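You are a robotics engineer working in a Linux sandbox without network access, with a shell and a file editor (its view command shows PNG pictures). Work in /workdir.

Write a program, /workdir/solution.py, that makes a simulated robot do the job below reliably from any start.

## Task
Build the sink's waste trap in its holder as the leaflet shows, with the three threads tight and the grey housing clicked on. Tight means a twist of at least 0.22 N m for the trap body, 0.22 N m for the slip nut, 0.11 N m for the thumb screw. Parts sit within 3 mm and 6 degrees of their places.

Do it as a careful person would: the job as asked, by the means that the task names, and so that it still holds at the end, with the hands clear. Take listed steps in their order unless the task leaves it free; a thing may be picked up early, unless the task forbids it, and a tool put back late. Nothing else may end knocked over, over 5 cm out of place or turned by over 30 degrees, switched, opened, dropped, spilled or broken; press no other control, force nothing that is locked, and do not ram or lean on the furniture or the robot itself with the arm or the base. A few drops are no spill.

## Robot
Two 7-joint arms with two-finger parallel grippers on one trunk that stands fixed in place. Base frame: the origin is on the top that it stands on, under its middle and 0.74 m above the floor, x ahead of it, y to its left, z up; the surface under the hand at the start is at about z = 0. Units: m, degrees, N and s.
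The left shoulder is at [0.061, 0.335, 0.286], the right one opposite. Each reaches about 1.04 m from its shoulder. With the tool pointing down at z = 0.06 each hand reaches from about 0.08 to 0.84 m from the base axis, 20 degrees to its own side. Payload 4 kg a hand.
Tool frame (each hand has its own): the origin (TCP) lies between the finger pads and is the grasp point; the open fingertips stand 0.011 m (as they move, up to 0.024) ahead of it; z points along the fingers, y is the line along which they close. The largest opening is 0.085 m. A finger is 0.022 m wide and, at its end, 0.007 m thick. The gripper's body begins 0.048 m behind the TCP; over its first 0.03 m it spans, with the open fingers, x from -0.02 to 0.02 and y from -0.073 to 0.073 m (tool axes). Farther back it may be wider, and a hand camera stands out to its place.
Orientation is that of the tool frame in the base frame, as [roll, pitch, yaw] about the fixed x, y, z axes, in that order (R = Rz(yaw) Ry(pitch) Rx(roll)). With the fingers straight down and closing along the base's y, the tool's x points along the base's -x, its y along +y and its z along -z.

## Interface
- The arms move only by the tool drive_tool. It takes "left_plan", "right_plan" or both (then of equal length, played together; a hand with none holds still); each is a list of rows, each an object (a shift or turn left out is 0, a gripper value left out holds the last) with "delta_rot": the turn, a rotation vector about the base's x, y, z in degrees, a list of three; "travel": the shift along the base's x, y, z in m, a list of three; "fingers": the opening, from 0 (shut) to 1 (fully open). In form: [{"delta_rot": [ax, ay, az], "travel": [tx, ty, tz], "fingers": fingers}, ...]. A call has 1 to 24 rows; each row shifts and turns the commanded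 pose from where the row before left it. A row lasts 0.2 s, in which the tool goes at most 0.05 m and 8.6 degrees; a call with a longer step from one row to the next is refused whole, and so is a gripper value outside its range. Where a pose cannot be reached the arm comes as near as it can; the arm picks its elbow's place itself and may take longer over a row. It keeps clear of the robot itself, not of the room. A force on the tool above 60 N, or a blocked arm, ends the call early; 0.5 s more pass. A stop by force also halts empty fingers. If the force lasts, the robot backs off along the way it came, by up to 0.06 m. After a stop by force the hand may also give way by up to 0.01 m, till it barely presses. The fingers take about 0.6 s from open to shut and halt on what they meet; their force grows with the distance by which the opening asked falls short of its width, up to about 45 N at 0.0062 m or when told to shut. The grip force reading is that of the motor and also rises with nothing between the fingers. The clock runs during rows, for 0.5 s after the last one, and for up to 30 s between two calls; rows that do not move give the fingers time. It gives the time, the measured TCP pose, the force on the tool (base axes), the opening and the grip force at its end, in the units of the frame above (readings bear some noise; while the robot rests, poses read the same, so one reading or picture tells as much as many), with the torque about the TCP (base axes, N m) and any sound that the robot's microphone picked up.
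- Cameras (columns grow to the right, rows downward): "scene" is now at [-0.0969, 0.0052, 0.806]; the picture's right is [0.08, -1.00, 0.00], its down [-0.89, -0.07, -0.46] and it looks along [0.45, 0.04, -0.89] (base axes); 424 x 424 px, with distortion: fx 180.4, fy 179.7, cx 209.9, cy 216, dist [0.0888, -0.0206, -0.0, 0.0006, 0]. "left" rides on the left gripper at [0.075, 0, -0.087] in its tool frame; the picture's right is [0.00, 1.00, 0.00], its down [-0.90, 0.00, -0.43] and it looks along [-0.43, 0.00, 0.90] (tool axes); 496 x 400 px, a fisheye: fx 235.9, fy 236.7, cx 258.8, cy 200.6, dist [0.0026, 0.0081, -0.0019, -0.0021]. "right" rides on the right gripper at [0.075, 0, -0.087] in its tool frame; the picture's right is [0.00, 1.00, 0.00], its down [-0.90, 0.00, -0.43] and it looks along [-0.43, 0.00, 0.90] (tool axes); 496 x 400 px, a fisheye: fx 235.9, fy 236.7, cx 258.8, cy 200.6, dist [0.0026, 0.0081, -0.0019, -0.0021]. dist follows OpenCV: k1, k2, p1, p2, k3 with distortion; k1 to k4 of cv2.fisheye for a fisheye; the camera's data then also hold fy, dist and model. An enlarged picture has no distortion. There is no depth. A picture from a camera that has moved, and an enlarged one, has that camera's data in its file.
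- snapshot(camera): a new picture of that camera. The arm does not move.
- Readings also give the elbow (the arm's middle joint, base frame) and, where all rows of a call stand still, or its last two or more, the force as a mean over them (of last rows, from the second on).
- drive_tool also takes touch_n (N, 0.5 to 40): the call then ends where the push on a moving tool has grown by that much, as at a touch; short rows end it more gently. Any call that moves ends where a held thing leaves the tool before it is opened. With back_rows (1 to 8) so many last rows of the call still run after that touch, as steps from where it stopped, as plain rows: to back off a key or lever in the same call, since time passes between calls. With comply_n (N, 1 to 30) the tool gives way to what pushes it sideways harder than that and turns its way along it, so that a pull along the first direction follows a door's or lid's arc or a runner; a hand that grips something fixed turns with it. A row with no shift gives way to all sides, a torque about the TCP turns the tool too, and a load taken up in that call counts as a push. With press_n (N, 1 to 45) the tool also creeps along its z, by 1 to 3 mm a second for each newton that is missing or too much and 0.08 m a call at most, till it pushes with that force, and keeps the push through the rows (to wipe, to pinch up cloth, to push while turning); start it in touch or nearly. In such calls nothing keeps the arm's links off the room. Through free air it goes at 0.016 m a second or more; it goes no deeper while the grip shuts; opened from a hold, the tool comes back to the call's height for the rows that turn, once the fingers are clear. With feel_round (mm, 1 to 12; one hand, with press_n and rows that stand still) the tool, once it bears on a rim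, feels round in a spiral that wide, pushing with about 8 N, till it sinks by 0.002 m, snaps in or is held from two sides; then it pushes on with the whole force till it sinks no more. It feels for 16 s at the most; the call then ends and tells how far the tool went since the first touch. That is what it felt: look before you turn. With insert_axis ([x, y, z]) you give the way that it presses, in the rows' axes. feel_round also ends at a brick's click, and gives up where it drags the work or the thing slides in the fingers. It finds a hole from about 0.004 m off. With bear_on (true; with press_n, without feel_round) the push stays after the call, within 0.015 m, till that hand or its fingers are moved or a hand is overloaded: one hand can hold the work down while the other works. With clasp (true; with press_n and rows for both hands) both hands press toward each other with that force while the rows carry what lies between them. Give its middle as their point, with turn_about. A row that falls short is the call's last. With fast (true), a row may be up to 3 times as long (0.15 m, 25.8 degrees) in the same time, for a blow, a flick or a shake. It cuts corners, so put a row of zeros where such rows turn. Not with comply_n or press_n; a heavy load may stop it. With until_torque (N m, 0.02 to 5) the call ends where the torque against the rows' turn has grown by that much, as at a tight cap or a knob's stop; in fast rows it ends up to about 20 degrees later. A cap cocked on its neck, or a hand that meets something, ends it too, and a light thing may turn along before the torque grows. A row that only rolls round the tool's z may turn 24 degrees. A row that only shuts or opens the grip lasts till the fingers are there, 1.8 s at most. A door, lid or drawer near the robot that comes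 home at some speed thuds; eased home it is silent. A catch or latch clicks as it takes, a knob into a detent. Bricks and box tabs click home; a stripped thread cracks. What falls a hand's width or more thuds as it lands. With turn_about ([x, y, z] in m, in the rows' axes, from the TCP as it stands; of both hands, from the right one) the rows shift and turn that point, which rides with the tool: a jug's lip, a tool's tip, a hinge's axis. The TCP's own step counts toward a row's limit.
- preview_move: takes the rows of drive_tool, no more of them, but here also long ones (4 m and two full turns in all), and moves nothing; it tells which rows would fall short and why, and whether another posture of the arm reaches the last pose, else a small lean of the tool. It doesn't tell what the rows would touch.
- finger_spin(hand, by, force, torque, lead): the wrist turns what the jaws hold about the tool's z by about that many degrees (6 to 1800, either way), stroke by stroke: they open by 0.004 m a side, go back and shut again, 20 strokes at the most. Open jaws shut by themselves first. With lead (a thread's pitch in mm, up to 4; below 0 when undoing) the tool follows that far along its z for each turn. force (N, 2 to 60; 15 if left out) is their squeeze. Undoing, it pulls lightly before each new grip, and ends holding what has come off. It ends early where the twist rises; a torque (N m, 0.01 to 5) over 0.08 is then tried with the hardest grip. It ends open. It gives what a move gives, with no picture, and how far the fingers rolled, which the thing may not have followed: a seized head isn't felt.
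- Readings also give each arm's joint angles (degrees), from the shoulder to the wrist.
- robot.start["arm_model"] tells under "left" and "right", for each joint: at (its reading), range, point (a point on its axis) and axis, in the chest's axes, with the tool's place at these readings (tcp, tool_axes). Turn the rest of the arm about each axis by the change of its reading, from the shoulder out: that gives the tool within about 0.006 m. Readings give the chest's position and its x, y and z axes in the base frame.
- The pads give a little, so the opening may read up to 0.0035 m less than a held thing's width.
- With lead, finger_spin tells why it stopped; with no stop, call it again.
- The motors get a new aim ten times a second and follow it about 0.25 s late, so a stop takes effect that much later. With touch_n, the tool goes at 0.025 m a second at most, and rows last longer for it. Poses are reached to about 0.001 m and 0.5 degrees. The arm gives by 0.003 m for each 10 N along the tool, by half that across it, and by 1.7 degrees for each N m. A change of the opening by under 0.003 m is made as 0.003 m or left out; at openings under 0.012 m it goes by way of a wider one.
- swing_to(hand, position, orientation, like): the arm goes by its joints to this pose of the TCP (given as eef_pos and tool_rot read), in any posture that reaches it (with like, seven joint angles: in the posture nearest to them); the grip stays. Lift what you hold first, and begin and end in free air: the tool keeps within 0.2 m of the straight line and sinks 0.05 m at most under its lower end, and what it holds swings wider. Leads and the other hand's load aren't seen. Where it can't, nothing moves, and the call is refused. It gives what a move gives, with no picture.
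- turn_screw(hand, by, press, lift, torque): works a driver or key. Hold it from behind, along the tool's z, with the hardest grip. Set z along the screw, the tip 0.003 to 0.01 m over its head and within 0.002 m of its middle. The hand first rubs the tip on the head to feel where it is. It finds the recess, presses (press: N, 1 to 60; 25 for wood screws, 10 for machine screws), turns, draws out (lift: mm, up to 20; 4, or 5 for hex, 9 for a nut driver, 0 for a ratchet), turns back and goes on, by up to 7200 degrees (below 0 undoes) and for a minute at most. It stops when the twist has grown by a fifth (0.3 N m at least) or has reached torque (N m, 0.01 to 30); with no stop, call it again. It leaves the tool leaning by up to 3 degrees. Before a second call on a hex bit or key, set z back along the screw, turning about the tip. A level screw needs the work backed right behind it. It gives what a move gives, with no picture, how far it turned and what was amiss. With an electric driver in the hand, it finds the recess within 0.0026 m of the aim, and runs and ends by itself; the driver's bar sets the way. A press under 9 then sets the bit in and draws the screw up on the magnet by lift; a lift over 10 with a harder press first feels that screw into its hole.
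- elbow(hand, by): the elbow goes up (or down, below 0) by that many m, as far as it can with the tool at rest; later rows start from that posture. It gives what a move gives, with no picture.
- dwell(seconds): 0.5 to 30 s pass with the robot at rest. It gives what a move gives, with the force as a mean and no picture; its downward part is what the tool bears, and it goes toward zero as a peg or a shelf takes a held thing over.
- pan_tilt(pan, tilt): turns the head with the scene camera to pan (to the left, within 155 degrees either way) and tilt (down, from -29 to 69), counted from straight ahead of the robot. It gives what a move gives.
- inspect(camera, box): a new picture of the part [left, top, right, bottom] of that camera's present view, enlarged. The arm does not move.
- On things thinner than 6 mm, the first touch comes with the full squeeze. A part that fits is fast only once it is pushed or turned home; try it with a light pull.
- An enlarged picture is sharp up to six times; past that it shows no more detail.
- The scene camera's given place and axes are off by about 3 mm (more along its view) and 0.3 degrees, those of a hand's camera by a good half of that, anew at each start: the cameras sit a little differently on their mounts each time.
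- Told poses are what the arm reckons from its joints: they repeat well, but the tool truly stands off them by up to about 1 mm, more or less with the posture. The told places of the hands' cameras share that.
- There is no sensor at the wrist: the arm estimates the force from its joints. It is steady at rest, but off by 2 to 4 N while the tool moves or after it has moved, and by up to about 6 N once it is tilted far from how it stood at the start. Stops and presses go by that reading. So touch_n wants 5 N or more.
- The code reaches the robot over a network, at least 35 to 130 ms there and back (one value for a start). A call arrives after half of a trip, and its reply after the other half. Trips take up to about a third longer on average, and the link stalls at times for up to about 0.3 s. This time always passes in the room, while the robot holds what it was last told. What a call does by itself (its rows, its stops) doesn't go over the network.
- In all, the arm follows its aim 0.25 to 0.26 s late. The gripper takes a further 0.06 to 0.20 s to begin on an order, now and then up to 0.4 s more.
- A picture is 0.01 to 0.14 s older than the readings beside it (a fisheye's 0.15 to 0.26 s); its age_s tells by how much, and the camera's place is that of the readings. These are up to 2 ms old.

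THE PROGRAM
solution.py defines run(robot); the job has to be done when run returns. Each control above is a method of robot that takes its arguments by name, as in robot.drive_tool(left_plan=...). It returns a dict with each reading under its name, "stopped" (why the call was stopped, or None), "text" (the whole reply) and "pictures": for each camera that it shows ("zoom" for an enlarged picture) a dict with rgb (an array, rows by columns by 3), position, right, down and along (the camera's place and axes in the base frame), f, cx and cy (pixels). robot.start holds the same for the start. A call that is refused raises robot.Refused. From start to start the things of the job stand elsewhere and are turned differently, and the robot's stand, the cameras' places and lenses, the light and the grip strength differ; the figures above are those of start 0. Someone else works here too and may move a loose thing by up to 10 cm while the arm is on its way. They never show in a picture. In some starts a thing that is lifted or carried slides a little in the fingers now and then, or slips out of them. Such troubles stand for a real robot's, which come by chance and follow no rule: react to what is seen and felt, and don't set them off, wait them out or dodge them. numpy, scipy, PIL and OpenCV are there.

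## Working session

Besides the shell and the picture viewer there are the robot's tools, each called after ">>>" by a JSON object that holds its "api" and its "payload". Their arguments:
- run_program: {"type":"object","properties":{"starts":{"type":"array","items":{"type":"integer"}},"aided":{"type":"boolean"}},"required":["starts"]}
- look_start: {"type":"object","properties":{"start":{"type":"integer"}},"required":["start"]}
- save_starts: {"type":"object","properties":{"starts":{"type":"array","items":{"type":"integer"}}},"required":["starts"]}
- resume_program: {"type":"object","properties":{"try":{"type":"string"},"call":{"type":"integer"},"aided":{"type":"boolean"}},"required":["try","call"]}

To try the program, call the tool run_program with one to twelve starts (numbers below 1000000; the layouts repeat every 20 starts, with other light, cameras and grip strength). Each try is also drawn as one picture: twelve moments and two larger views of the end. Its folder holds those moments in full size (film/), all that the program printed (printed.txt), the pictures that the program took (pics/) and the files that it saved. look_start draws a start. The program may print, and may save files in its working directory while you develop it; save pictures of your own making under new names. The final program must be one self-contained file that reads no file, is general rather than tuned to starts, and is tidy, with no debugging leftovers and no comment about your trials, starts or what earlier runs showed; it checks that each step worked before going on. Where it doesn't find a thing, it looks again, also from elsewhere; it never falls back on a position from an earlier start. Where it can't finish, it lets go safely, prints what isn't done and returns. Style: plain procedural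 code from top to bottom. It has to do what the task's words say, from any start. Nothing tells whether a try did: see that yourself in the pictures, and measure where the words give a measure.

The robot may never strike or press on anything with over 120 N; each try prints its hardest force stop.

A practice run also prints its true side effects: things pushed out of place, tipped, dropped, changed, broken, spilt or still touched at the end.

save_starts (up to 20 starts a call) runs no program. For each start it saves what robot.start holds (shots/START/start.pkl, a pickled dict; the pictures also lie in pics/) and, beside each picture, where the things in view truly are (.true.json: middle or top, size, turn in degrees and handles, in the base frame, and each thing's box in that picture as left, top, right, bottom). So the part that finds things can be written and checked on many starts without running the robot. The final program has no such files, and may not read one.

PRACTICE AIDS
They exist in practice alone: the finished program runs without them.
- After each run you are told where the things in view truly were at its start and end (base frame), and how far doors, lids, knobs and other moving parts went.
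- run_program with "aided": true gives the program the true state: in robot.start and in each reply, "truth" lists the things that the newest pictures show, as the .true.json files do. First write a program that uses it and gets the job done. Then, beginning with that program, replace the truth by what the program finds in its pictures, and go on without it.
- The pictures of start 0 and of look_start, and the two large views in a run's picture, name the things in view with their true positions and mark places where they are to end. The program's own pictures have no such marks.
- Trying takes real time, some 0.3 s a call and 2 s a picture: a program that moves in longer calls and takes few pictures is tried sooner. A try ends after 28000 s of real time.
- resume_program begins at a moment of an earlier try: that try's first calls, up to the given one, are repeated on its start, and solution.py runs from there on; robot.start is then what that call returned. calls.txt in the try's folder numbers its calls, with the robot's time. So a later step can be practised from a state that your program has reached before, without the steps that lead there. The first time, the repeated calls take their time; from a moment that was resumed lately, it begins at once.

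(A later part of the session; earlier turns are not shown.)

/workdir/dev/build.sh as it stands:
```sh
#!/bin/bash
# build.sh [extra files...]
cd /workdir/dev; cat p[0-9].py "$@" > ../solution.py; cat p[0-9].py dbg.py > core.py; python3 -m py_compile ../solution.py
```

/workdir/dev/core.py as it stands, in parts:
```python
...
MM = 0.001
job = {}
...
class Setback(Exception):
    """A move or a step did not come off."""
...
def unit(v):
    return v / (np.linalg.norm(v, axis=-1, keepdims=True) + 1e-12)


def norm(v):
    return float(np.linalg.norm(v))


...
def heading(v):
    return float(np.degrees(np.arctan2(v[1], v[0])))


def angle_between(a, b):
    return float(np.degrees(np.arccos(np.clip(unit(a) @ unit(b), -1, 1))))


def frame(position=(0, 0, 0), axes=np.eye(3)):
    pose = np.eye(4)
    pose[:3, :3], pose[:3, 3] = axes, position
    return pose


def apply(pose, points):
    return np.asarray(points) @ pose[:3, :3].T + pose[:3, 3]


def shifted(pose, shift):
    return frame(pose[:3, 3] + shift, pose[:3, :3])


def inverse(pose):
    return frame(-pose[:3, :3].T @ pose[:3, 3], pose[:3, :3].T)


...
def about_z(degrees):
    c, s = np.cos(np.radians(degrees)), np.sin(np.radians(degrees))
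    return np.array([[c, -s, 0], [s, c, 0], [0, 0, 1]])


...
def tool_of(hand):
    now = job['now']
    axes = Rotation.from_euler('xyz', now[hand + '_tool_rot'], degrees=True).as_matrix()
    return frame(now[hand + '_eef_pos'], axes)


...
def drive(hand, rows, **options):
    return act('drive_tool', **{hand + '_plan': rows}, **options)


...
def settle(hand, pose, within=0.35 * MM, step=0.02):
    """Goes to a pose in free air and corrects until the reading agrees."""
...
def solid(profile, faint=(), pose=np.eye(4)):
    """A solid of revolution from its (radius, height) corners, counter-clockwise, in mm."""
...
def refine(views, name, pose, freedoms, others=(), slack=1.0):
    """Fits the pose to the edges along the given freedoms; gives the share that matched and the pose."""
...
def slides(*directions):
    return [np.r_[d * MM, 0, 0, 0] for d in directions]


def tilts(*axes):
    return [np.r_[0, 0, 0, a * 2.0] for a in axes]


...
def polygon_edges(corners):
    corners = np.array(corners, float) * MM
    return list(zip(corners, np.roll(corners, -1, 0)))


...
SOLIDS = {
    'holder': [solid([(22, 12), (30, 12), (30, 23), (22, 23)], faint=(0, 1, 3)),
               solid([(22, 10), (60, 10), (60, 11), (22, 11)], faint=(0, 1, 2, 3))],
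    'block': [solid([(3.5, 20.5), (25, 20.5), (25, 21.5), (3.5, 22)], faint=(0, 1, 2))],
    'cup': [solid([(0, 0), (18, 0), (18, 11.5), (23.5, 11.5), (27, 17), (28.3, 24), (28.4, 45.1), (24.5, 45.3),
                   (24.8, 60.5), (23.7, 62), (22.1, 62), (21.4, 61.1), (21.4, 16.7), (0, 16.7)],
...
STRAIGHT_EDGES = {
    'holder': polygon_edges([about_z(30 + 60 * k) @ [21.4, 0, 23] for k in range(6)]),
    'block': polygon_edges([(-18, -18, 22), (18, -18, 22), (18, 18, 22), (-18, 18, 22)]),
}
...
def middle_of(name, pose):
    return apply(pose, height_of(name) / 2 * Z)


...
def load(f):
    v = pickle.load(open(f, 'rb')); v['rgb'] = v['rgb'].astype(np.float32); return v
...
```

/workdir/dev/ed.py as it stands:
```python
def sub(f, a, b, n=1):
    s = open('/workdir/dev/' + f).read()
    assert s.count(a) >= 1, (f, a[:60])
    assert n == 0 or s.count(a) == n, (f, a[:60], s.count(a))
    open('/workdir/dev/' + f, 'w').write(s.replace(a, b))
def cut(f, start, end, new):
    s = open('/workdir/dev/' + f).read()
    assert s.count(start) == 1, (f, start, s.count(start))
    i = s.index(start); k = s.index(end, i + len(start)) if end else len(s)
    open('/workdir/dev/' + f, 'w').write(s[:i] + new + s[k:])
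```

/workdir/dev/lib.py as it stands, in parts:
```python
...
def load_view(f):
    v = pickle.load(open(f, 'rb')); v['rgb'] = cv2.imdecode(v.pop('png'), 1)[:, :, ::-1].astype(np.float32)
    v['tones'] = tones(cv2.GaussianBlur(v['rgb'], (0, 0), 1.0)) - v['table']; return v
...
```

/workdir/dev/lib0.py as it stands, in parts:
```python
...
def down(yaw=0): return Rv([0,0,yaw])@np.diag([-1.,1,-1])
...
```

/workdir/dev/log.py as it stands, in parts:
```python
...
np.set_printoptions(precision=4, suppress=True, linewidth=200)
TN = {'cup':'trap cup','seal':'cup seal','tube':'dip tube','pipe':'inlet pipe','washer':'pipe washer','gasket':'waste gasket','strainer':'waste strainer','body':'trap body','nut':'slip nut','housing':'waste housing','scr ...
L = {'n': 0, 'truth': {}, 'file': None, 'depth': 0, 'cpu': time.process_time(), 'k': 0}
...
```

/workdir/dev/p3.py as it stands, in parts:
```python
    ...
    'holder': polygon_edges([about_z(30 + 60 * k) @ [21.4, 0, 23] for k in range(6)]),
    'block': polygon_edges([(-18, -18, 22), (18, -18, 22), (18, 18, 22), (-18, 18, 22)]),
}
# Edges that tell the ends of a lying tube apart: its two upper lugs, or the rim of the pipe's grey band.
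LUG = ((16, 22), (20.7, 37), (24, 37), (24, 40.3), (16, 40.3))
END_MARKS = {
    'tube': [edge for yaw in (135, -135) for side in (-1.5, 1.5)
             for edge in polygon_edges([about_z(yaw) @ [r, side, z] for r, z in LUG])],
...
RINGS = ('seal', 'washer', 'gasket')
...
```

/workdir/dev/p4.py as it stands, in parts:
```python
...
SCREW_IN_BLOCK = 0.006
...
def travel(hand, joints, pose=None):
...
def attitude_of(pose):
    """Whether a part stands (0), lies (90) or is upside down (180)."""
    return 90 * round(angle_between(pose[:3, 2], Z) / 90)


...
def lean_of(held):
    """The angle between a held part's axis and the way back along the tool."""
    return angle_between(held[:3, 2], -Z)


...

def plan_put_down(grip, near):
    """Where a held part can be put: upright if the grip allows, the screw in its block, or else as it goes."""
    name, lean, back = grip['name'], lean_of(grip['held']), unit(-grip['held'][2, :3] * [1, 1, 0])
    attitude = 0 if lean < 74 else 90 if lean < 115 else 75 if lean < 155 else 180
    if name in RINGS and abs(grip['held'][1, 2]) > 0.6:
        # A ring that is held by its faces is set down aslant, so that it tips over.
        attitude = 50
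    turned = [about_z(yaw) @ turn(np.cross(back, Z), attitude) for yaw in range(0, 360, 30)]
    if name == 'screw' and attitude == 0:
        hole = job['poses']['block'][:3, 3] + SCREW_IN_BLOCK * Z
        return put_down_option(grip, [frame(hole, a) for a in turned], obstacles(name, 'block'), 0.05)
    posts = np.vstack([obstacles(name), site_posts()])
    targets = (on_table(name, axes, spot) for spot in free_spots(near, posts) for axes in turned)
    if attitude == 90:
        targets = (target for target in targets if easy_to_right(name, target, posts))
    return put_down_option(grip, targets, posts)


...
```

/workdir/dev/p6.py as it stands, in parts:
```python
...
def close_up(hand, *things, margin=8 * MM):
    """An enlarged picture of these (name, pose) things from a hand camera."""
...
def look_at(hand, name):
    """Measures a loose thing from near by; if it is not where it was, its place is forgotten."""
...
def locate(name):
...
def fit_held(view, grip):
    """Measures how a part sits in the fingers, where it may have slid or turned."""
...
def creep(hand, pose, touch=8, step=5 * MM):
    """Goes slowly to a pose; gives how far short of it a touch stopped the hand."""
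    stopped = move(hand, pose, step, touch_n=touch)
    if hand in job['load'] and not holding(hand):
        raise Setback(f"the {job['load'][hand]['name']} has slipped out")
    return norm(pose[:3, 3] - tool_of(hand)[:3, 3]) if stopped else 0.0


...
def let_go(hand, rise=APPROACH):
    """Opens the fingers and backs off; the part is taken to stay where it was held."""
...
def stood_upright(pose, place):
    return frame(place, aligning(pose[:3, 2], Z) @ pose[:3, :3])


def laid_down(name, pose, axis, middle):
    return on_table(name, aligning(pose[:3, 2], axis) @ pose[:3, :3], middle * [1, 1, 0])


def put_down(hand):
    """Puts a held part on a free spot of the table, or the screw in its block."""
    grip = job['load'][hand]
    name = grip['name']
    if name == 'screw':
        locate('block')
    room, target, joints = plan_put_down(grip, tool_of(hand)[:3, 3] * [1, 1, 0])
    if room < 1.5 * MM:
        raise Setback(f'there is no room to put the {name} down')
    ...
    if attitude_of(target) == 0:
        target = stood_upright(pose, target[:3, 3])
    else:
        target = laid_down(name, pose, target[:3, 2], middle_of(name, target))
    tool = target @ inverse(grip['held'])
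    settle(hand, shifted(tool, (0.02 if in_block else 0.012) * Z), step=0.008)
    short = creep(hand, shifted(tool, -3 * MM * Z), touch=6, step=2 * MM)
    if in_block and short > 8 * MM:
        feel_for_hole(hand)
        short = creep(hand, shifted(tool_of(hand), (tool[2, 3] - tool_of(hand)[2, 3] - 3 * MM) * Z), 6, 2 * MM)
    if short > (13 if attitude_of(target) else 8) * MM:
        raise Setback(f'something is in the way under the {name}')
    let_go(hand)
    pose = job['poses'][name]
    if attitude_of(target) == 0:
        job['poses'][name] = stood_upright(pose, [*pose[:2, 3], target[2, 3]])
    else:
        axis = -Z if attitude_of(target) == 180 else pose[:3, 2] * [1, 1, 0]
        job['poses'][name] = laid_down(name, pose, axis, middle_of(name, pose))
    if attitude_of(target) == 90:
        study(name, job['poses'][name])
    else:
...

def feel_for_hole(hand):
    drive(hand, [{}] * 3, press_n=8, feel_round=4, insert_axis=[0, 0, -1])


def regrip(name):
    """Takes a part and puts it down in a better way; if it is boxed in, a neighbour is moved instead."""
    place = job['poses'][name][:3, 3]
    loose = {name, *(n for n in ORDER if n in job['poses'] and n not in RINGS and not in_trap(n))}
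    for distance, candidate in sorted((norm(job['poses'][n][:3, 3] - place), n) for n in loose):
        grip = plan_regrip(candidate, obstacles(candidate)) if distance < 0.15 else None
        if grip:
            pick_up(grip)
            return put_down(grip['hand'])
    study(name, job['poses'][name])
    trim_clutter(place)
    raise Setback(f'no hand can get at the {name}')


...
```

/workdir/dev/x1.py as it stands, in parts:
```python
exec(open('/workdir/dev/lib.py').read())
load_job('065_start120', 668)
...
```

View /tmp/m.png

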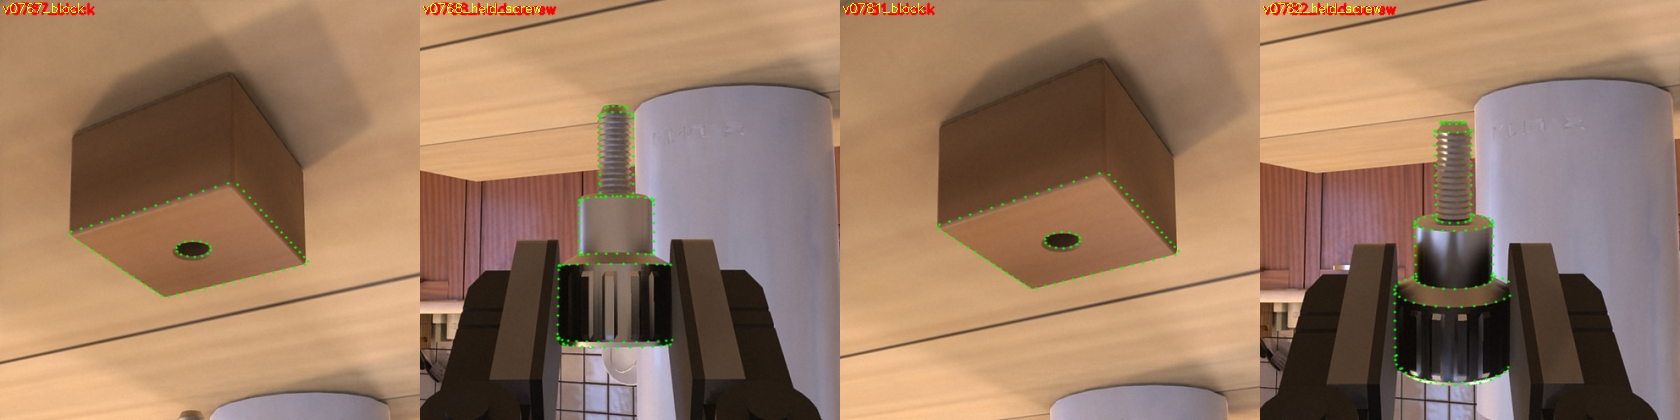

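```bash
cd /workdir/dev; sed -n 1,290p p2.py
```

```text
# ---------------------------------------------------------------- pictures

def view_of(picture, camera):
    """A picture with its camera's pose, corrected by what is known of the mount."""
    told = frame(picture['position'], np.array([picture[k] for k in ('right', 'down', 'along')], float).T)
    told[:3, :3] = Rotation.from_matrix(told[:3, :3]).as_matrix()
    return {'told': told, 'pose': told @ job['mount'][camera], 'camera': camera,
            'f': np.array([picture['f'], picture.get('fy', picture['f'])], float),
            'middle': np.array([picture['cx'], picture['cy']], float),
            'model': picture.get('model'), 'dist': picture.get('dist'),
            'rgb': np.asarray(picture['rgb'], np.float32), 'boxes': ()}


def project(view, points):
    local = (points - view['pose'][:3, 3]) @ view['pose'][:3, :3]
    flat, depth, k = local[..., :2], local[..., 2:], view['dist']
    if view['model'] == 'fisheye':
        spread = np.linalg.norm(flat, axis=-1, keepdims=True) + 1e-12
        a = np.arctan2(spread, depth)
        flat = flat / spread * a * (1 + k[0] * a ** 2 + k[1] * a ** 4 + k[2] * a ** 6 + k[3] * a ** 8)
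    else:
        flat = flat / np.maximum(depth, 1e-3)
        if k is not None:
            r2 = np.minimum((flat ** 2).sum(-1, keepdims=True), 3.0)
            flat = flat * (1 + k[0] * r2 + k[1] * r2 ** 2)
    return view['middle'] + view['f'] * flat


def in_picture(view, pixels, margin=2):
    height, width = view['rgb'].shape[:2]
    return ((pixels >= margin) & (pixels < (width - 1 - margin, height - 1 - margin))).all(-1)


def sample(image, pixels):
    flat = pixels.reshape(-1, 2).astype(np.float32)
    padded = np.resize(flat, (len(flat) // 1000 + 1, 1000, 2))
    values = cv2.remap(image, padded, None, cv2.INTER_LINEAR, borderMode=cv2.BORDER_REPLICATE)
    return values.reshape(-1, *image.shape[2:])[:len(flat)].reshape(*pixels.shape[:-1], *image.shape[2:])


def pixels_per_mm(view, point):
    return view['f'][0] * MM / max(0.02, (point - view['pose'][:3, 3]) @ view['pose'][:3, 2])


def snapshot(camera):
    return view_of(act('snapshot', camera=camera)['pictures'][camera], camera)


def enlarge(camera, points, wide=None):
    """An enlarged picture that holds these points."""
    if wide is None:
        wide = job['lens'][camera]
        wide = dict(wide, pose=tool_of(camera) @ wide['on_tool'] @ job['mount'][camera])
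    pixels = project(wide, np.asarray(points))
    size = np.array(wide['rgb'].shape[1::-1])
    half = min(max(np.ptp(pixels, axis=0).max() / 2, size[0] / 12), size.min() / 2 - 1)
    middle = np.clip((pixels.min(0) + pixels.max(0)) / 2, half, size - 1 - half)
    box = [int(round(v)) for v in (*(middle - half), *(middle + half))]
    return view_of(act('inspect', camera=camera, box=box)['pictures']['zoom'], camera)


def around(point, radius):
    return np.asarray(point) + radius * np.vstack([np.eye(3), -np.eye(3)])


# ---------------------------------------------------------------- edges of the parts

def solid(profile, faint=(), pose=np.eye(4)):
    """A solid of revolution from its (radius, height) corners, counter-clockwise, in mm."""
    corners = np.array(profile, float)
    cells = np.zeros((int(corners[:, 1].max() * 5) + 4, int(corners[:, 0].max() * 5) + 4), np.uint8)
    cv2.fillPoly(cells, [np.round(corners * 5).astype(np.int32)], 1, offset=(0, 1))
    cells = cv2.erode(cells, cv2.getStructuringElement(cv2.MORPH_CROSS, (5, 5)))
    rims = [c * MM for i, c in enumerate(corners) if i not in faint and c[0] > 0]
    return {'corners': corners * MM, 'cells': cells.astype(bool), 'rims': rims, 'pose': pose}


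def within_solid(body, points):
    column = (np.hypot(points[..., 0], points[..., 1]) * 5000 + 0.5).astype(int)
    row = (points[..., 2] * 5000 + 1.5).astype(int)
    rows, columns = body['cells'].shape
    return body['cells'][np.clip(row, 0, rows - 1), np.minimum(column, columns - 1)]


def ring_points(radius, height, count):
    a = np.arange(count) * 2 * np.pi / count
    return (np.c_[radius * np.cos(a), radius * np.sin(a), np.full(count, height)],
            np.c_[-np.sin(a), np.cos(a), np.zeros(count)])


def line_points(a, b, spacing):
    count = int(norm(b - a) / spacing) + 1
    share = (np.arange(count)[:, None] + 0.5) / count
    return a + share * (b - a), np.tile(unit(b - a), (count, 1))


def solid_edges(body, eye, spacing):
    """Points and directions along a solid's rims and along its outline as seen from eye."""
    rims, heights = body['rims'], body['corners'][:, 1]
    if heights.max() < 7 * MM and abs(unit(eye)[2]) < 0.35:
        # A ring that is seen edge-on shows the rims of its faces.
        rims = body['corners'][[heights.argmin(), heights.argmax()]]
    edges = [ring_points(r, z, int(2 * np.pi * r / spacing) + 6) for r, z in rims]
    for (r0, z0), (r1, z1) in zip(body['corners'], np.roll(body['corners'], -1, 0)):
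        if z1 - z0 < 2 * MM or min(r0, r1) == 0:
            continue
        cosine = (r0 + (r0 - r1) / (z1 - z0) * (z0 - eye[2])) / (norm(eye[:2]) + 1e-9)
        if abs(cosine) < 0.95:
            for side in (-1, 1):
                out = about_z(heading(eye) + side * np.degrees(np.arccos(cosine)))[:, 0]
                edges.append(line_points(r0 * out + z0 * Z, r1 * out + z1 * Z, spacing / 1.5))
    return edges


def finger_boxes(hand):
    """The fingers as boxes (pose, half sizes) that hide things from the cameras."""
    tool, half = tool_of(hand), width_of(hand) / 2
    tip = tip_reach(2 * half)
    boxes = [((0, s * (half + 0.007), tip - 0.022), (0.0112, 0.0072, 0.02)) for s in (-1, 1)]
    boxes += [((0, s * (half + 0.014), tip - 0.06), (0.014, 0.015, 0.018)) for s in (-1, 1)]
    boxes += [((0, 0, -0.07), (0.022, 0.05, 0.022))]
    return [(tool @ frame(middle), np.array(size)) for middle, size in boxes]


def within_things(points, things):
    inside = np.zeros(points.shape[:-1], bool)
    for name, pose in things:
        for body in SOLIDS[name]:
            inside |= within_solid(body, apply(inverse(pose @ body['pose']), points))
    return inside


def unhidden(points, eye, things, boxes):
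    """Which points can be seen from eye past these (name, pose) things and boxes."""
    steps = np.r_[0.6:6:0.6, 6:110:1.5] * MM
    seen = ~within_things(points[:, None] + unit(eye - points)[:, None] * steps[:, None], things).any(1)
    for pose, size in boxes:
        start, end = apply(inverse(pose), points), apply(inverse(pose), eye)
        way = end - start + 1e-9
        near, far = (-size - start) / way, (size - start) / way
        enter, leave = np.minimum(near, far).max(1), np.maximum(near, far).min(1)
        seen &= ~((enter < leave) & (leave > 0) & (enter < 1))
    return seen


def visible_edges(view, name, pose, others=(), spacing=1.5 * MM):
    """The part's edges that the view shows, as points and directions in the part's frame."""
    eye = view['pose'][:3, 3]
    points, ways = [], []
    for body in SOLIDS[name]:
        for p, w in solid_edges(body, apply(inverse(pose @ body['pose']), eye), spacing):
            points.append(apply(body['pose'], p))
            ways.append(w @ body['pose'][:3, :3].T)
    for a, b in STRAIGHT_EDGES.get(name, ()):
        p, w = line_points(a, b, spacing)
        points.append(p)
        ways.append(w)
    points, ways = np.vstack(points), np.vstack(ways)
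    world = apply(pose, points)
    seen = in_picture(view, project(view, world))
    seen[seen] = unhidden(world[seen], eye, [(name, pose), *others], view['boxes'])
    return points[seen], ways[seen]


def edge_normals(view, pose, points, ways):
    pixels = project(view, apply(pose, points))
    along = unit(project(view, apply(pose, points + 0.1 * MM * ways)) - pixels)
    return pixels, np.c_[-along[:, 1], along[:, 0]]


def gradients(view, blur):
    """Products of the picture's colour gradients, in units of their usual size."""
    blur = round(max(blur, 0.8) * 3) / 3
    if blur not in view:
        image = cv2.GaussianBlur(np.sqrt(view['rgb'] + 8), (0, 0), blur)
        gx, gy = cv2.Scharr(image, cv2.CV_32F, 1, 0), cv2.Scharr(image, cv2.CV_32F, 0, 1)
        products = np.dstack([(gx * gx).sum(2), (gx * gy).sum(2), (gy * gy).sum(2)])
        usual = np.percentile(products[::3, ::3, 0] + products[::3, ::3, 2], 40)
        view[blur] = products / np.float32(usual + (0.35 / blur) ** 2)
    return view[blur]


def edge_strength(products, pixels, normals):
    """How much more the picture changes across the given edges than along them."""
    xx, xy, yy = np.moveaxis(sample(products, pixels), -1, 0)
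    nx, ny = normals[..., 0], normals[..., 1]
    across = np.maximum(xx * nx * nx + 2 * xy * nx * ny + yy * ny * ny, 0)
    return np.maximum(np.sqrt(across) - 1.5 * np.sqrt(np.maximum(xx + yy - across, 0)), 0)


def edge_match(view, name, pose, shifts, blur, others=(), spacing=3 * MM):
    """How well the part's edges match the picture at each of these shifts, from 0 to 1."""
    points, ways = visible_edges(view, name, pose, others, spacing)
    if len(points) < 12:
        return np.zeros(len(shifts))
    normals = edge_normals(view, pose, points, ways)[1]
    products = gradients(view, blur * pixels_per_mm(view, pose[:3, 3]))
    pixels = project(view, apply(pose, points) + shifts[:, None])
    strength = edge_strength(products, pixels, normals) * in_picture(view, pixels)
    return (strength / (strength + 5)).mean(1)


def best_shift(views, name, pose, shifts, others):
    scores = sum(edge_match(view, name, pose, shifts, 0.8, others) for view in views)
    return float(scores.max()), shifted(pose, shifts[scores.argmax()])


def lattice(across, along, reach, step):
    """Shifts along two directions, up to reach."""
    a, b = np.meshgrid(*[np.arange(-int(reach / step), int(reach / step) + 1) * step] * 2)
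    inside = np.hypot(a, b) <= reach * 1.05
    return a[inside][:, None] * across + b[inside][:, None] * along


def edge_peaks(view, pixels, normals, span, scale):
    """Along each normal, the offsets in pixels at which the picture has an edge, with weights."""
    offsets = np.arange(-span, span + 0.1, 0.5)
    along = np.c_[normals[:, 1], -normals[:, 0]]
    products = gradients(view, 0.12 * scale)
    lines = pixels[:, None] + offsets[:, None] * normals[:, None]
    strength = np.mean([edge_strength(products, lines + s * scale * along[:, None], normals[:, None])
                        for s in (-0.4, 0, 0.4)], 0) * in_picture(view, lines)
    before, here, after = strength[:, :-2], strength[:, 1:-1], strength[:, 2:]
    peak = (here > before) & (here >= after) & (here > 1.2)
    exact = offsets[1:-1] + 0.25 * (after - before) / np.maximum(2 * here - before - after, 1e-6)
    weights = peak * here ** 2 / (here ** 2 + 25)
    best = np.argsort(-weights, axis=1)[:, :8]
    return np.take_along_axis(exact * peak, best, 1), np.take_along_axis(weights, best, 1)


def nudged(pose, change, pivot):
    """A pose shifted by change[:3] and turned by change[3:] about pivot."""
    axes = turn(change[3:])
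    return frame(pivot + axes @ (pose[:3, 3] - pivot) + change[:3], axes @ pose[:3, :3])


def solve_edges(rates, offsets, weights, widths):
    """The change of the unknowns that lays the edges on the peaks, from wide to narrow."""
    change, stiffness = np.zeros(rates.shape[1]), 0.5 * np.eye(rates.shape[1])
    for width in np.repeat(widths.T, 6, 0):
        miss = offsets - (rates @ change)[:, None]
        share = weights * np.exp(-0.5 * (miss / width[..., None]) ** 2)
        total = share.sum(1) + 1e-9
        trust = total / (total + 0.1) / width ** 2
        aim = (share * offsets).sum(1) / total
        change = np.linalg.solve(rates.T @ (rates * trust[:, None]) + stiffness, rates.T @ (trust * aim))
    return change, total / (total + 0.1)


def edge_terms(view, pose, edges, freedoms, pivot, width):
    """For each edge point: how the freedoms move it, the picture's edges near it, and how far to heed them."""
    scale = pixels_per_mm(view, pivot)
    pixels, normals = edge_normals(view, pose, *edges)
    rates = np.array([((project(view, apply(nudged(pose, 0.1 * f, pivot), edges[0])) - pixels) * normals).sum(1) * 10
                      for f in freedoms]).T
    offsets, weights = edge_peaks(view, pixels, normals, max(3.0, (2.5 * width + 0.5) * scale), scale)
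    widths = np.maximum(np.geomspace(width, max(width / 2.5, 0.18), 4) * scale, 0.6)
    return rates, offsets, weights, np.tile(widths, (len(pixels), 1))


def refine(views, name, pose, freedoms, others=(), slack=1.0):
    """Fits the pose to the edges along the given freedoms; gives the share that matched and the pose."""
    quality = 0.0
    for width in (slack, slack / 2.5, 0.25):
        edges = [visible_edges(view, name, pose, others) for view in views]
        if min(len(points) for points, _ in edges) < 20:
            return 0.0, pose
        pivot = apply(pose, edges[0][0].mean(0) * Z)
        terms = [edge_terms(view, pose, seen, freedoms, pivot, width) for view, seen in zip(views, edges)]
        change, matched = solve_edges(*map(np.vstack, zip(*terms)))
        pose, quality = nudged(pose, change @ np.array(freedoms), pivot), float(matched.mean())
    return quality, pose


def slides(*directions):
    return [np.r_[d * MM, 0, 0, 0] for d in directions]


def tilts(*axes):
    return [np.r_[0, 0, 0, a * 2.0] for a in axes]
```

```bash
cd /workdir/dev; cat > x2.py <<'E'
exec(open('/workdir/dev/lib.py').read())
fs = sorted(glob.glob('/workdir/runs/0[3-6]*/v*_block.pkl'))
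base = list(STRAIGHT_EDGES['block'])
rows=[]
for f in fs:
    n = int(os.path.basename(f)[1:5]); g = f.replace(f'v{n:04d}_block', f'v{n+1:04d}_held_screw')
    if not os.path.exists(g): continue
    v, s = load_view(f), load_view(g)
    if 'screw block' not in v['truth'] or 'thumb screw' not in s['truth']: continue
    tb, ts = np.array(v['truth']['screw block']['centre']), np.array(s['truth']['thumb screw']['centre'])
    pose, sp = v['items'][0][1], s['items'][0][1]
    way = unit((v['pose'][:3,3]-pose[:3,3])*[1,1,0]); side=np.cross(Z,way)
    el = 90-angle_between(v['pose'][:3,3]-apply(pose,0.022*Z), Z)
    es = (middle_of('screw', sp)-ts)
    out=[]
    for mode in (0,1,2):
        STRAIGHT_EDGES['block'] = base + ([(np.array([x,y,0])*MM, np.array([x,y,22])*MM) for x in(-18,18) for y in (-18,18)] if mode==2 else [])
        q,p = refine([v],'block',pose,slides(X,Y)+slides(Z)*(mode>0)+tilts(Z),(),1.0)
        e=(middle_of('block',p)-tb)
        out.append((q,(e-es)@way*1e3,(e-es)@side*1e3,p[2,3]*1e3))
    rows.append([el,es@way*1e3,es[2]*1e3]+[x for o in out for x in o])
    print(f[14:26], f'el {el:3.0f} screw {es@way*1e3:5.1f} z {es[2]*1e3:4.1f} |', ' | '.join('q%.2f %5.1f %5.1f z%4.1f'%o for o in out))
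rows=np.array(rows); lo=rows[:,0]<50
print(rows[lo].mean(0).round(2)); print(rows[lo].std(0).round(2)); print(rows[~lo].mean(0).round(2)); print(rows[~lo].std(0).round(2))
E
OMP_NUM_THREADS=1 python3 x2.py
```

```text
039_start2/v el  26 screw  -1.3 z -0.4 | q0.71   2.2   0.3 z 0.0 | q0.82  -1.3   0.8 z-1.7 | q0.77  -1.7   0.6 z-1.8
040_start1/v el  79 screw  -3.8 z -1.1 | q0.42   2.9   0.7 z-0.0 | q0.45   2.4   0.9 z-1.4 | q0.45   2.3   0.9 z-1.7
041_start4/v el  27 screw  -1.8 z  0.5 | q0.70  -1.1   0.7 z-0.0 | q0.83  -5.4  -0.0 z-2.4 | q0.77  -1.4   0.3 z-0.6
041_start5/v el  27 screw  -0.6 z -0.7 | q0.73   2.7  -0.6 z 0.0 | q0.85  -0.8  -0.2 z-1.7 | q0.81  -1.0  -0.5 z-1.9
041_start8/v el  35 screw   0.3 z  0.0 | q0.76   2.0   0.0 z-0.0 | q0.86   0.0  -0.0 z-1.4 | q0.83  -0.6   0.0 z-1.8
044_start10/ el  31 screw  -0.8 z -0.0 | q0.83   1.9   0.1 z-0.0 | q0.88   0.2   0.1 z-1.0 | q0.79  -0.6   0.0 z-1.5
044_start11/ el  35 screw   0.3 z  0.0 | q0.65   0.7  -0.3 z 0.0 | q0.87  -1.9  -0.1 z-2.2 | q0.83  -1.8   0.0 z-2.2
044_start3/v el  34 screw  -1.1 z -0.0 | q0.81   0.4  -0.2 z 0.0 | q0.87  -1.3  -0.2 z-1.2 | q0.87  -1.5  -0.2 z-1.3
044_start6/v el  82 screw  -0.4 z -0.4 | q0.40  -0.6   0.2 z 0.0 | q0.40  -0.7   0.2 z-1.0 | q0.40  -0.7   0.2 z-1.0
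044_start7/v el  76 screw  -1.0 z  1.3 | q0.54  -0.1   1.1 z 0.0 | q0.55  -1.2   1.0 z-4.6 | q0.56  -1.2   1.1 z-4.7
044_start9/v el  76 screw   1.1 z  0.6 | q0.60  -0.5   0.4 z 0.0 | q0.62  -1.4   0.3 z-4.1 | q0.59  -1.4   0.3 z-3.8
046_start13/ el  82 screw   0.6 z -0.1 | q0.30  -0.1   0.6 z 0.0 | q0.30  -0.1   0.5 z 2.4 | q0.24  -0.5  -0.0 z-0.5
046_start15/ el  27 screw  -0.2 z  0.2 | q0.77   0.2   0.1 z 0.0 | q0.79  -0.7   0.2 z-0.4 | q0.74  -1.4   0.0 z-0.8
046_start16/ el  27 screw  -0.2 z  0.3 | q0.70   1.0   0.7 z 0.0 | q0.88  -1.7   0.5 z-1.5 | q0.84  -1.3   0.3 z-1.3
046_start17/ el  35 screw  -0.5 z  0.3 | q0.60   0.4   0.3 z 0.0 | q0.88  -2.9   0.1 z-2.3 | q0.83  -2.4   0.0 z-2.0
053_start2/v el  26 screw  -0.9 z -0.6 | q0.48  -0.7  -0.5 z-0.5 | q0.81  -6.2  -0.4 z-3.7 | q0.69  -4.1  -0.3 z-2.8
053_start2/v el  45 screw  -0.1 z  0.1 | q0.61   0.5  -0.1 z-0.5 | q0.68  -2.4   0.3 z-2.9 | q0.71  -2.2   0.4 z-2.7
059_start40/ el  27 screw  -0.5 z  0.3 | q0.68   1.3  -0.0 z-0.0 | q0.88  -1.3  -0.3 z-1.5 | q0.83  -1.3  -0.5 z-1.5
059_start41/ el  82 screw   0.0 z  0.4 | q0.32  -0.1  -0.5 z 0.0 | q0.31  -0.1  -0.5 z 0.0 | q0.26  -0.2  -0.5 z-0.1
059_start42/ el  27 screw  -0.7 z -0.3 | q0.66   2.2  -0.3 z 0.0 | q0.83  -1.4   0.2 z-1.8 | q0.76  -0.9  -0.1 z-1.5
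059_start44/ el  31 screw  -0.5 z -0.2 | q0.66   0.2   1.4 z-0.0 | q0.86  -2.3   1.0 z-1.7 | q0.79  -1.9   0.8 z-1.4
059_start45/ el  70 screw  -0.8 z -0.2 | q0.61  -0.3  -0.3 z-0.0 | q0.69  -1.2  -0.4 z-3.1 | q0.61  -1.2  -0.4 z-3.2
059_start48/ el  33 screw   0.7 z -0.3 | q0.72  -0.1  -0.6 z-0.9 | q0.73  -2.7  -0.5 z-2.6 | q0.67  -2.0  -0.2 z-2.0
059_start52/ el  33 screw  -1.3 z  0.1 | q0.68   1.9  -0.6 z 0.0 | q0.75  -3.0  -0.0 z-2.7 | q0.76  -1.3   0.1 z-2.3
059_start54/ el  34 screw   0.4 z -0.3 | q0.73   0.4   0.1 z 0.0 | q0.84  -6.6   0.1 z-4.4 | q0.80  -2.5   0.1 z-1.3
059_start58/ el  70 screw  -1.5 z  0.2 | q0.65  -0.3  -0.2 z 0.0 | q0.72  -1.6  -0.2 z-4.0 | q0.70  -2.4   0.1 z-6.2
059_start59/ el  34 screw  -1.0 z  0.3 | q0.76   1.0  -0.2 z 0.0 | q0.80  -3.8  -0.4 z-2.7 | q0.82  -1.0  -0.2 z-1.4
061_start47/ el  76 screw   1.0 z  0.5 | q0.49   0.2   0.1 z 0.0 | q0.51  -0.7  -0.0 z-4.0 | q0.47  -0.8   0.0 z-4.6
061_start49/ el  75 screw  -0.3 z -0.5 | q0.48   0.4  -0.9 z 0.0 | q0.48   0.5  -0.9 z 0.6 | q0.46  -0.3  -0.2 z-2.1
061_start51/ el  34 screw  -0.2 z  0.2 | q0.72   1.4   0.3 z 0.0 | q0.90  -1.6   0.5 z-2.2 | q0.85  -1.7   0.4 z-2.3
061_start53/ el  82 screw  -1.2 z -0.8 | q0.41   0.1  -0.6 z 0.0 | q0.43   0.2  -0.8 z 5.3 | q0.44   0.1  -0.7 z 5.9
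061_start55/ el  27 screw  -2.5 z  0.2 | q0.74   1.2   0.1 z 0.0 | q0.82  -0.6   0.3 z-0.9 | q0.75  -1.2   0.1 z-1.1
061_start56/ el  27 screw   0.2 z  0.0 | q0.86   1.1   0.5 z 0.0 | q0.87   0.3   0.5 z-0.4 | q0.80  -0.9   0.4 z-1.0
061_start57/ el  35 screw   0.2 z  0.8 | q0.74   0.0  -0.2 z 0.0 | q0.89  -2.5  -0.2 z-1.8 | q0.86  -2.2  -0.3 z-1.6
061_start68/ el  26 screw  -1.8 z -0.7 | q0.70   3.3   0.2 z 0.0 | q0.85  -0.6   0.6 z-1.8 | q0.80  -0.9   0.4 z-2.0
061_start68/ el  23 screw  -1.2 z -0.6 | q0.68   2.3   0.7 z 0.0 | q0.84  -0.9   0.4 z-1.6 | q0.79  -1.7   0.1 z-1.9
065_start121 el  32 screw   0.3 z -0.1 | q0.70   1.3  -0.5 z 0.0 | q0.87  -1.5  -0.6 z-1.8 | q0.83  -1.4  -0.6 z-1.7
065_start122 el  26 screw   0.1 z -0.8 | q0.65   1.8   1.5 z 0.0 | q0.86  -3.7   0.8 z-2.7 | q0.79  -2.9   0.8 z-2.3
065_start122 el  26 screw  -0.1 z  0.3 | q0.66   1.5   1.2 z 0.0 | q0.86  -3.4   0.5 z-2.4 | q0.79  -2.6   0.4 z-2.0
065_start123 el  33 screw   0.1 z -0.0 | q0.57  -0.3  -0.4 z-0.0 | q0.85  -6.4  -0.4 z-4.6 | q0.79  -1.4  -0.4 z-1.7
065_start125 el  70 screw   0.6 z -0.8 | q0.70  -0.1   0.6 z-1.2 | q0.83  -4.2   0.8 z-9.0 | q0.80  -4.2   0.8 z-9.0
065_start126 el  35 screw  -0.3 z -0.2 | q0.69  -0.7  -0.0 z 0.0 | q0.85  -6.4  -0.0 z-4.5 | q0.81  -2.3  -0.0 z-1.2
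065_start129 el  76 screw   1.0 z  0.3 | q0.59  -0.6  -0.4 z 0.0 | q0.61  -1.9  -0.4 z-5.3 | q0.57  -1.5  -0.5 z-4.0
[30.55 -0.5  -0.05  0.7   1.    0.13 -0.06  0.84 -2.42  0.11 -2.16  0.79 -1.67  0.06 -1.69]
[4.52 0.75 0.37 0.07 1.06 0.55 0.2  0.05 1.99 0.41 1.05 0.05 0.75 0.36 0.5 ]
[76.73 -0.37 -0.04  0.5   0.07  0.05 -0.09  0.53 -0.77  0.03 -2.16  0.5  -0.93  0.07 -2.7 ]
[4.47 1.31 0.64 0.12 0.88 0.58 0.32 0.15 1.47 0.61 3.55 0.15 1.43 0.54 3.41]
```

```bash
cd /workdir/dev; cat > x3.py <<'E'
exec(open('/workdir/dev/lib.py').read())
fs = sorted(glob.glob('/workdir/runs/0[3-6]*/v*_block.pkl'))
data=[]
for f in fs:
    n = int(os.path.basename(f)[1:5]); g = f.replace(f'v{n:04d}_block', f'v{n+1:04d}_held_screw')
    if not os.path.exists(g): continue
    v, s = load_view(f), pickle.load(open(g,'rb'))
    if 'screw block' not in v['truth'] or 'thumb screw' not in s['truth']: continue
    tb, ts = np.array(v['truth']['screw block']['centre']), np.array(s['truth']['thumb screw']['centre'])
    pose, sp = v['items'][0][1], s['items'][0][1]
    way = unit((v['pose'][:3,3]-pose[:3,3])*[1,1,0])
    el = 90-angle_between(v['pose'][:3,3]-apply(pose,0.022*Z), Z)
    del v['tones']; data.append((v,frame(pose[:3,3]*[1,1,0],about_z(heading(pose[:3,0]))),tb,middle_of('screw', sp)-ts,way,el))
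lo=np.array([d[5]<50 for d in data])
def trial(w, zt, r, vert, free):
    STRAIGHT_EDGES['block'] = polygon_edges([(-w,-w,zt),(w,-w,zt),(w,w,zt),(-w,w,zt)]) + [(np.array([x,y,1])*MM, np.array([x,y,21])*MM) for x in(-vert,vert) for y in (-vert,vert) if vert]
    SOLIDS['block'] = [solid([(r, 20.5), (25, 20.5), (25, 21.5), (r, 22)], faint=(0, 1, 2))]
    out=[]
    for v,pose,tb,es,way,el in data:
        q,p = refine([v],'block',pose,slides(X,Y)+slides(Z)*free+tilts(Z),(),1.0)
        e=middle_of('block',p)-tb
        out.append((q,e@way*1e3,(e-es)@way*1e3,(e-es)@np.cross(Z,way)*1e3,p[2,3]*1e3))
    out=np.array(out)
    print(w,zt,r,vert,free,'low',out[lo].mean(0).round(2),out[lo].std(0).round(2),'high q',out[~lo,0].mean().round(2), flush=True)
for w,zt in ((18,22),(17.75,22),(17.5,22),(17.8,21.7),(18,21.5)):
  for vert in (0,17.85):
    for free in (0,1): trial(w,zt,3.5,vert,free)
E
OMP_NUM_THREADS=1 python3 x3.py
```

```text
18 22 3.5 0 0 low [0.7  0.6  1.1  0.21 0.  ] [0.07 1.09 0.99 0.53 0.  ] high q 0.51
18 22 3.5 0 1 low [ 0.85 -2.78 -2.28  0.13 -2.1 ] [0.03 1.87 1.87 0.39 1.02] high q 0.53
18 22 3.5 17.85 0 low [ 0.68  0.74  1.24 -0.04  0.  ] [0.06 1.06 0.93 0.42 0.  ] high q 0.46
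18 22 3.5 17.85 1 low [ 0.8  -1.46 -0.96  0.08 -1.35] [0.04 0.85 0.66 0.37 0.48] high q 0.5
17.75 22 3.5 0 0 low [0.82 0.75 1.25 0.17 0.  ] [0.04 1.08 0.96 0.44 0.  ] high q 0.52
17.75 22 3.5 0 1 low [ 0.85 -0.88 -0.38  0.13 -0.96] [0.03 1.67 1.69 0.39 0.83] high q 0.54
17.75 22 3.5 17.85 0 low [0.75 0.61 1.1  0.07 0.  ] [0.05 1.11 0.97 0.38 0.  ] high q 0.48
17.75 22 3.5 17.85 1 low [ 0.81 -0.8  -0.3   0.05 -0.87] [0.04 0.79 0.54 0.37 0.45] high q 0.49
17.5 22 3.5 0 0 low [0.83 0.7  1.2  0.18 0.  ] [0.04 1.16 0.97 0.41 0.  ] high q 0.53
17.5 22 3.5 0 1 low [0.85 0.99 1.49 0.14 0.15] [0.03 1.64 1.67 0.39 0.77] high q 0.54
17.5 22 3.5 17.85 0 low [0.77 0.52 1.02 0.05 0.  ] [0.05 1.18 1.   0.37 0.  ] high q 0.48
17.5 22 3.5 17.85 1 low [ 0.79 -0.17  0.33 -0.   -0.37] [0.05 1.48 1.18 0.38 0.59] high q 0.49
17.8 21.7 3.5 0 0 low [0.8  0.22 0.72 0.21 0.  ] [0.03 1.06 0.92 0.44 0.  ] high q 0.52
17.8 21.7 3.5 0 1 low [ 0.82 -1.2  -0.7   0.15 -0.85] [0.03 1.67 1.69 0.4  0.8 ] high q 0.53
17.8 21.7 3.5 17.85 0 low [0.75 0.17 0.66 0.05 0.  ] [0.05 1.03 0.9  0.35 0.  ] high q 0.48
17.8 21.7 3.5 17.85 1 low [ 0.79 -0.88 -0.39  0.07 -0.61] [0.04 0.78 0.58 0.37 0.46] high q 0.49
18 21.5 3.5 0 0 low [ 0.72 -0.23  0.27  0.28  0.  ] [0.06 1.06 0.88 0.52 0.  ] high q 0.5
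18 21.5 3.5 0 1 low [ 0.81 -2.47 -1.97  0.21 -1.41] [0.02 1.6  1.64 0.43 0.91] high q 0.53
18 21.5 3.5 17.85 0 low [ 0.71 -0.11  0.39  0.    0.  ] [0.04 1.02 0.87 0.37 0.  ] high q 0.46
18 21.5 3.5 17.85 1 low [ 0.76 -1.57 -1.07  0.09 -0.85] [0.03 0.85 0.72 0.39 0.48] high q 0.5
```

```bash
cd /workdir/dev; python3 - <<'E'
exec(open('/workdir/dev/ed.py').read())
sub('p3.py', '''    'block': polygon_edges([(-18, -18, 22), (18, -18, 22), (18, 18, 22), (-18, 18, 22)]),
}
''', '''    'block': polygon_edges([(-18, -18, 22), (18, -18, 22), (18, 18, 22), (-18, 18, 22)]),
    'block from aside': polygon_edges([about_z(90 * k) @ [17.72, 17.72, 22] for k in range(4)])
    + [MM * np.array([(x, y, 1), (x, y, 21)]) for x in (-17.85, 17.85) for y in (-17.85, 17.85)],
}
SOLIDS['block from aside'] = SOLIDS['block']
''')
cut('p4.py', 'def plan_put_down(grip, near):', "    turned = [", '''def best_attitude(grip):
    """How far from upright a part that is held this way is best set down."""
    name, lean = grip['name'], lean_of(grip['held'])
    if name in RINGS and abs(grip['held'][1, 2]) > 0.6:
        # A ring that is held by its faces is set down aslant, so that it tips over.
        return 50
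    if 115 < lean < 155:
        # The nut would topple right over if it were set down aslant.
        return 90 if name == 'nut' else 75
    return 0 if lean < 74 else 90 if lean < 155 else 180


def plan_put_down(grip, near, attitude=None):
    """Where a held part can be put: upright if the grip allows, the screw in its block, or else as it goes."""
    name, back = grip['name'], unit(-grip['held'][2, :3] * [1, 1, 0])
    attitude = attitude or best_attitude(grip)
''')
cut('p6.py', 'def put_down(hand):', "    let_go(hand)\n    pose = job['poses'][name]", '''def into_block(name, target):
    return name == 'screw' and attitude_of(target) == 0


def seat_in_block(hand):
    """Where the screw goes in the block; as the camera may look from low down, the block's height is fitted too."""
    pose = look_at(hand, 'block')
    seen = refine([close_up(hand, ('block', pose))], 'block from aside', pose, slides(X, Y, Z) + tilts(Z))[1]
    return (seen if norm((seen - pose)[:3, 3]) < 5 * MM else pose)[:3, 3] * [1, 1, 0] + SCREW_IN_BLOCK * Z


def hover(grip):
    """Takes a held part to over a place for it, anew if it has turned in the fingers; gives its pose there."""
    hand, name = grip['hand'], grip['name']
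    for _ in range(3):
        near, planned = tool_of(hand)[:3, 3] * [1, 1, 0], grip['held']
        plans = (plan_put_down(grip, near, attitude) for attitude in (None, 90))
        room, target, joints = next((plan for plan in plans if plan[0] > 1.5 * MM), (0, None, None))
        if not room:
            raise Setback(f'there is no room to put the {name} down')
        travel(hand, joints, shifted(target, (0.05 if into_block(name, target) else 0.04) * Z) @ inverse(planned))
        pose = fit_held(close_up(hand, (name, tool_of(hand) @ planned), margin=0.014), grip)
        if angle_between(planned[:3, 2], grip['held'][:3, 2]) < 6:
            break
    if attitude_of(target):
        return laid_down(name, pose, target[:3, 2], middle_of(name, target))
    return stood_upright(pose, seat_in_block(hand) if name == 'screw' else target[:3, 3])


def touch_down(grip, target):
    """Lowers a held part to its place; for the block's hole it tries again a little to each side."""
    hand, tool = grip['hand'], target @ inverse(grip['held'])
    ahead, in_block = unit(tool[:3, 2] * [1, 1, 0]), into_block(grip['name'], target)
    for along, across in [(0, 0)] + [(2, 0), (-2, 0), (0, 1.8), (0, -1.8), (4, 0), (-4, 0)] * in_block:
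        aim = shifted(tool, (along * ahead + across * np.cross(Z, ahead)) * MM)
        settle(hand, shifted(aim, (0.02 if in_block else 0.012) * Z), step=0.008)
        if creep(hand, shifted(aim, -3 * MM * Z), touch=6, step=2 * MM) < (13 if attitude_of(target) else 8) * MM:
            return
        creep(hand, shifted(tool_of(hand), 4 * MM * Z), touch=15)
    raise Setback(f"something is in the way under the {grip['name']}")


def put_down(hand):
    """Puts a held part on a free spot of the table, or the screw in its block."""
    grip = job['load'][hand]
    name = grip['name']
    if name == 'screw':
        locate('block')
    target = hover(grip)
    touch_down(grip, target)
''')
cut('p6.py', 'def feel_for_hole(hand):', 'def regrip(name):', '')
sub('p7.py', '''            feel_for_hole(hand)
''', '''            drive(hand, [{}] * 3, press_n=8, feel_round=4, insert_axis=[0, 0, -1])
''')
E
sed -n '/^def into_block/,/^def regrip/p' p6.py; grep -n "in SOLIDS\b\|in SOLIDS:" p*.py
```

```text
def into_block(name, target):
    return name == 'screw' and attitude_of(target) == 0


def seat_in_block(hand):
    """Where the screw goes in the block; as the camera may look from low down, the block's height is fitted too."""
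    pose = look_at(hand, 'block')
    seen = refine([close_up(hand, ('block', pose))], 'block from aside', pose, slides(X, Y, Z) + tilts(Z))[1]
    return (seen if norm((seen - pose)[:3, 3]) < 5 * MM else pose)[:3, 3] * [1, 1, 0] + SCREW_IN_BLOCK * Z


def hover(grip):
    """Takes a held part to over a place for it, anew if it has turned in the fingers; gives its pose there."""
    hand, name = grip['hand'], grip['name']
    for _ in range(3):
        near, planned = tool_of(hand)[:3, 3] * [1, 1, 0], grip['held']
        plans = (plan_put_down(grip, near, attitude) for attitude in (None, 90))
        room, target, joints = next((plan for plan in plans if plan[0] > 1.5 * MM), (0, None, None))
        if not room:
            raise Setback(f'there is no room to put the {name} down')
        travel(hand, joints, shifted(target, (0.05 if into_block(name, target) else 0.04) * Z) @ inverse(planned))
        pose = fit_held(close_up(hand, (name, tool_of(hand) @ planned), margin=0.014), grip)
        if angle_between(planned[:3, 2], grip['held'][:3, 2]) < 6:
            break
    if attitude_of(target):
        return laid_down(name, pose, target[:3, 2], middle_of(name, target))
    return stood_upright(pose, seat_in_block(hand) if name == 'screw' else target[:3, 3])


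def touch_down(grip, target):
    """Lowers a held part to its place; for the block's hole it tries again a little to each side."""
    hand, tool = grip['hand'], target @ inverse(grip['held'])
    ahead, in_block = unit(tool[:3, 2] * [1, 1, 0]), into_block(grip['name'], target)
    for along, across in [(0, 0)] + [(2, 0), (-2, 0), (0, 1.8), (0, -1.8), (4, 0), (-4, 0)] * in_block:
        aim = shifted(tool, (along * ahead + across * np.cross(Z, ahead)) * MM)
        settle(hand, shifted(aim, (0.02 if in_block else 0.012) * Z), step=0.008)
        if creep(hand, shifted(aim, -3 * MM * Z), touch=6, step=2 * MM) < (13 if attitude_of(target) else 8) * MM:
            return
        creep(hand, shifted(tool_of(hand), 4 * MM * Z), touch=15)
    raise Setback(f"something is in the way under the {grip['name']}")


def put_down(hand):
    """Puts a held part on a free spot of the table, or the screw in its block."""
    grip = job['load'][hand]
    name = grip['name']
    if name == 'screw':
        locate('block')
    target = hover(grip)
    touch_down(grip, target)
    let_go(hand)
    pose = job['poses'][name]
    if attitude_of(target) == 0:
        job['poses'][name] = stood_upright(pose, [*pose[:2, 3], target[2, 3]])
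    else:
        axis = -Z if attitude_of(target) == 180 else pose[:3, 2] * [1, 1, 0]
        job['poses'][name] = laid_down(name, pose, axis, middle_of(name, pose))
    if attitude_of(target) == 90:
        study(name, job['poses'][name])
    else:
        look_at(hand, name)


def regrip(name):
p2.py:129:        for body in SOLIDS[name]:
p2.py:151:    for body in SOLIDS[name]:
p3.py:98:    rims = [apply(body['pose'], ring_points(r, z, 24)[0]) for body in SOLIDS[name] for r, z in body['corners']]
p3.py:121:    return np.vstack([solid_balls(body, pose) for body in SOLIDS[name]])
p3.py:129:    for body in SOLIDS[name]:
```

```bash
cd /workdir/dev; echo 1 > inject.txt; echo "/workdir/runs/065_start127 /workdir/runs/065_start120 /workdir/runs/065_start122" > resume.txt; echo "nut housing" > until.txt; ./build.sh log.py; sed -n '587,589p' ../runs/065_start127/calls.txt | cut -c1-150
```

```text
587 1470.8 s drive_tool
588 1473.8 s drive_tool
589 1479.5 s swing_to
```

>>> {"api": "resume_program", "payload": {"try": "065_start127", "call": 588, "aided": true}}

```text
start 127: the program ran to its end; ended at 3735 s after 901 calls; force stops 0; side effects: none; picture: runs/066_start127/film.png
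truly, at the start (base frame, m): trap cup middle [0.244, 0.009, 0.031], turned 47.0 degrees; cup seal middle [0.29, 0.271, 0.011], turned -101.0 degrees; dip tube middle [0.475, 0.157, 0.03], turned 108.0 degrees; inlet pipe middle [0.229, 0.097, 0.048], turned 114.0 degrees; pipe washer middle [0.373, 0.254, 0.012], turned -101.0 degrees; waste gasket middle [0.457, 0.237, 0.011], turned -101.0 degrees; waste strainer middle [0.158, 0.426, 0.006], turned 103.0 degrees; trap body middle [0.415, -0.035, 0.025], turned 66.0 degrees; slip nut middle [0.383, 0.392, 0.012], turned -174.0 degrees; waste housing middle [0.178, 0.294, 0.023], turned 179.0 degrees; thumb screw middle [0.2, 0.152, 0.01], turned 7.0 degrees; seal rest middle [0.373, 0.254, 0.005], turned -101.0 degrees; soap grate middle [0.378, -0.155, 0.007], turned -86.0 degrees; trap leaflet middle [0.622, 0.21, 0.133], turned -90.0 degrees; screw block middle [0.288, 0.465, 0.011], turned -90.0 degrees; black pump head middle [0.264, -0.16, 0.009], turned -90.0 degrees
truly, at the end (base frame, m): trap cup middle [0.348, 0.15, 0.043], turned 152.0 degrees; cup seal middle [0.348, 0.15, 0.059], turned -103.0 degrees; dip tube middle [0.348, 0.15, 0.067], turned 107.0 degrees; inlet pipe middle [0.347, 0.15, 0.145], turned 114.0 degrees; pipe washer middle [0.348, 0.149, 0.081], turned -105.0 degrees; waste gasket middle [0.462, 0.233, 0.011], turned -102.0 degrees; waste strainer middle [0.158, 0.426, 0.006], turned 103.0 degrees; trap body middle [0.168, -0.007, 0.025], turned -111.0 degrees; slip nut middle [0.499, 0.284, 0.012], turned 71.0 degrees; waste housing middle [0.178, 0.294, 0.023], turned 179.0 degrees; thumb screw middle [0.2, 0.152, 0.01], turned 7.0 degrees; long pump tube middle [0.408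, -0.764, 0.07], turned -90.0 degrees; short pump tube middle [0.408, -0.816, 0.085], turned -90.0 degrees; pump block middle [0.408, -0.79, 0.047], turned -90.0 degrees; tall flask middle [0.438, -0.635, 0.055], turned -90.0 degrees; screw block middle [0.288, 0.465, 0.011], turned -90.0 degrees
Setback: the washer is not to be seen on the trap.
Setback: the washer is nowhere to be seen.
Setback: the washer is nowhere to be seen.
Setback: the washer is nowhere to be seen.
Setback: the washer is nowhere to be seen.
Setback: the washer is nowhere to be seen.
Setback: the washer is nowhere to be seen.
Setback: the washer is nowhere to be seen.
built ['cup', 'seal', 'tube', 'body', 'pipe']
```

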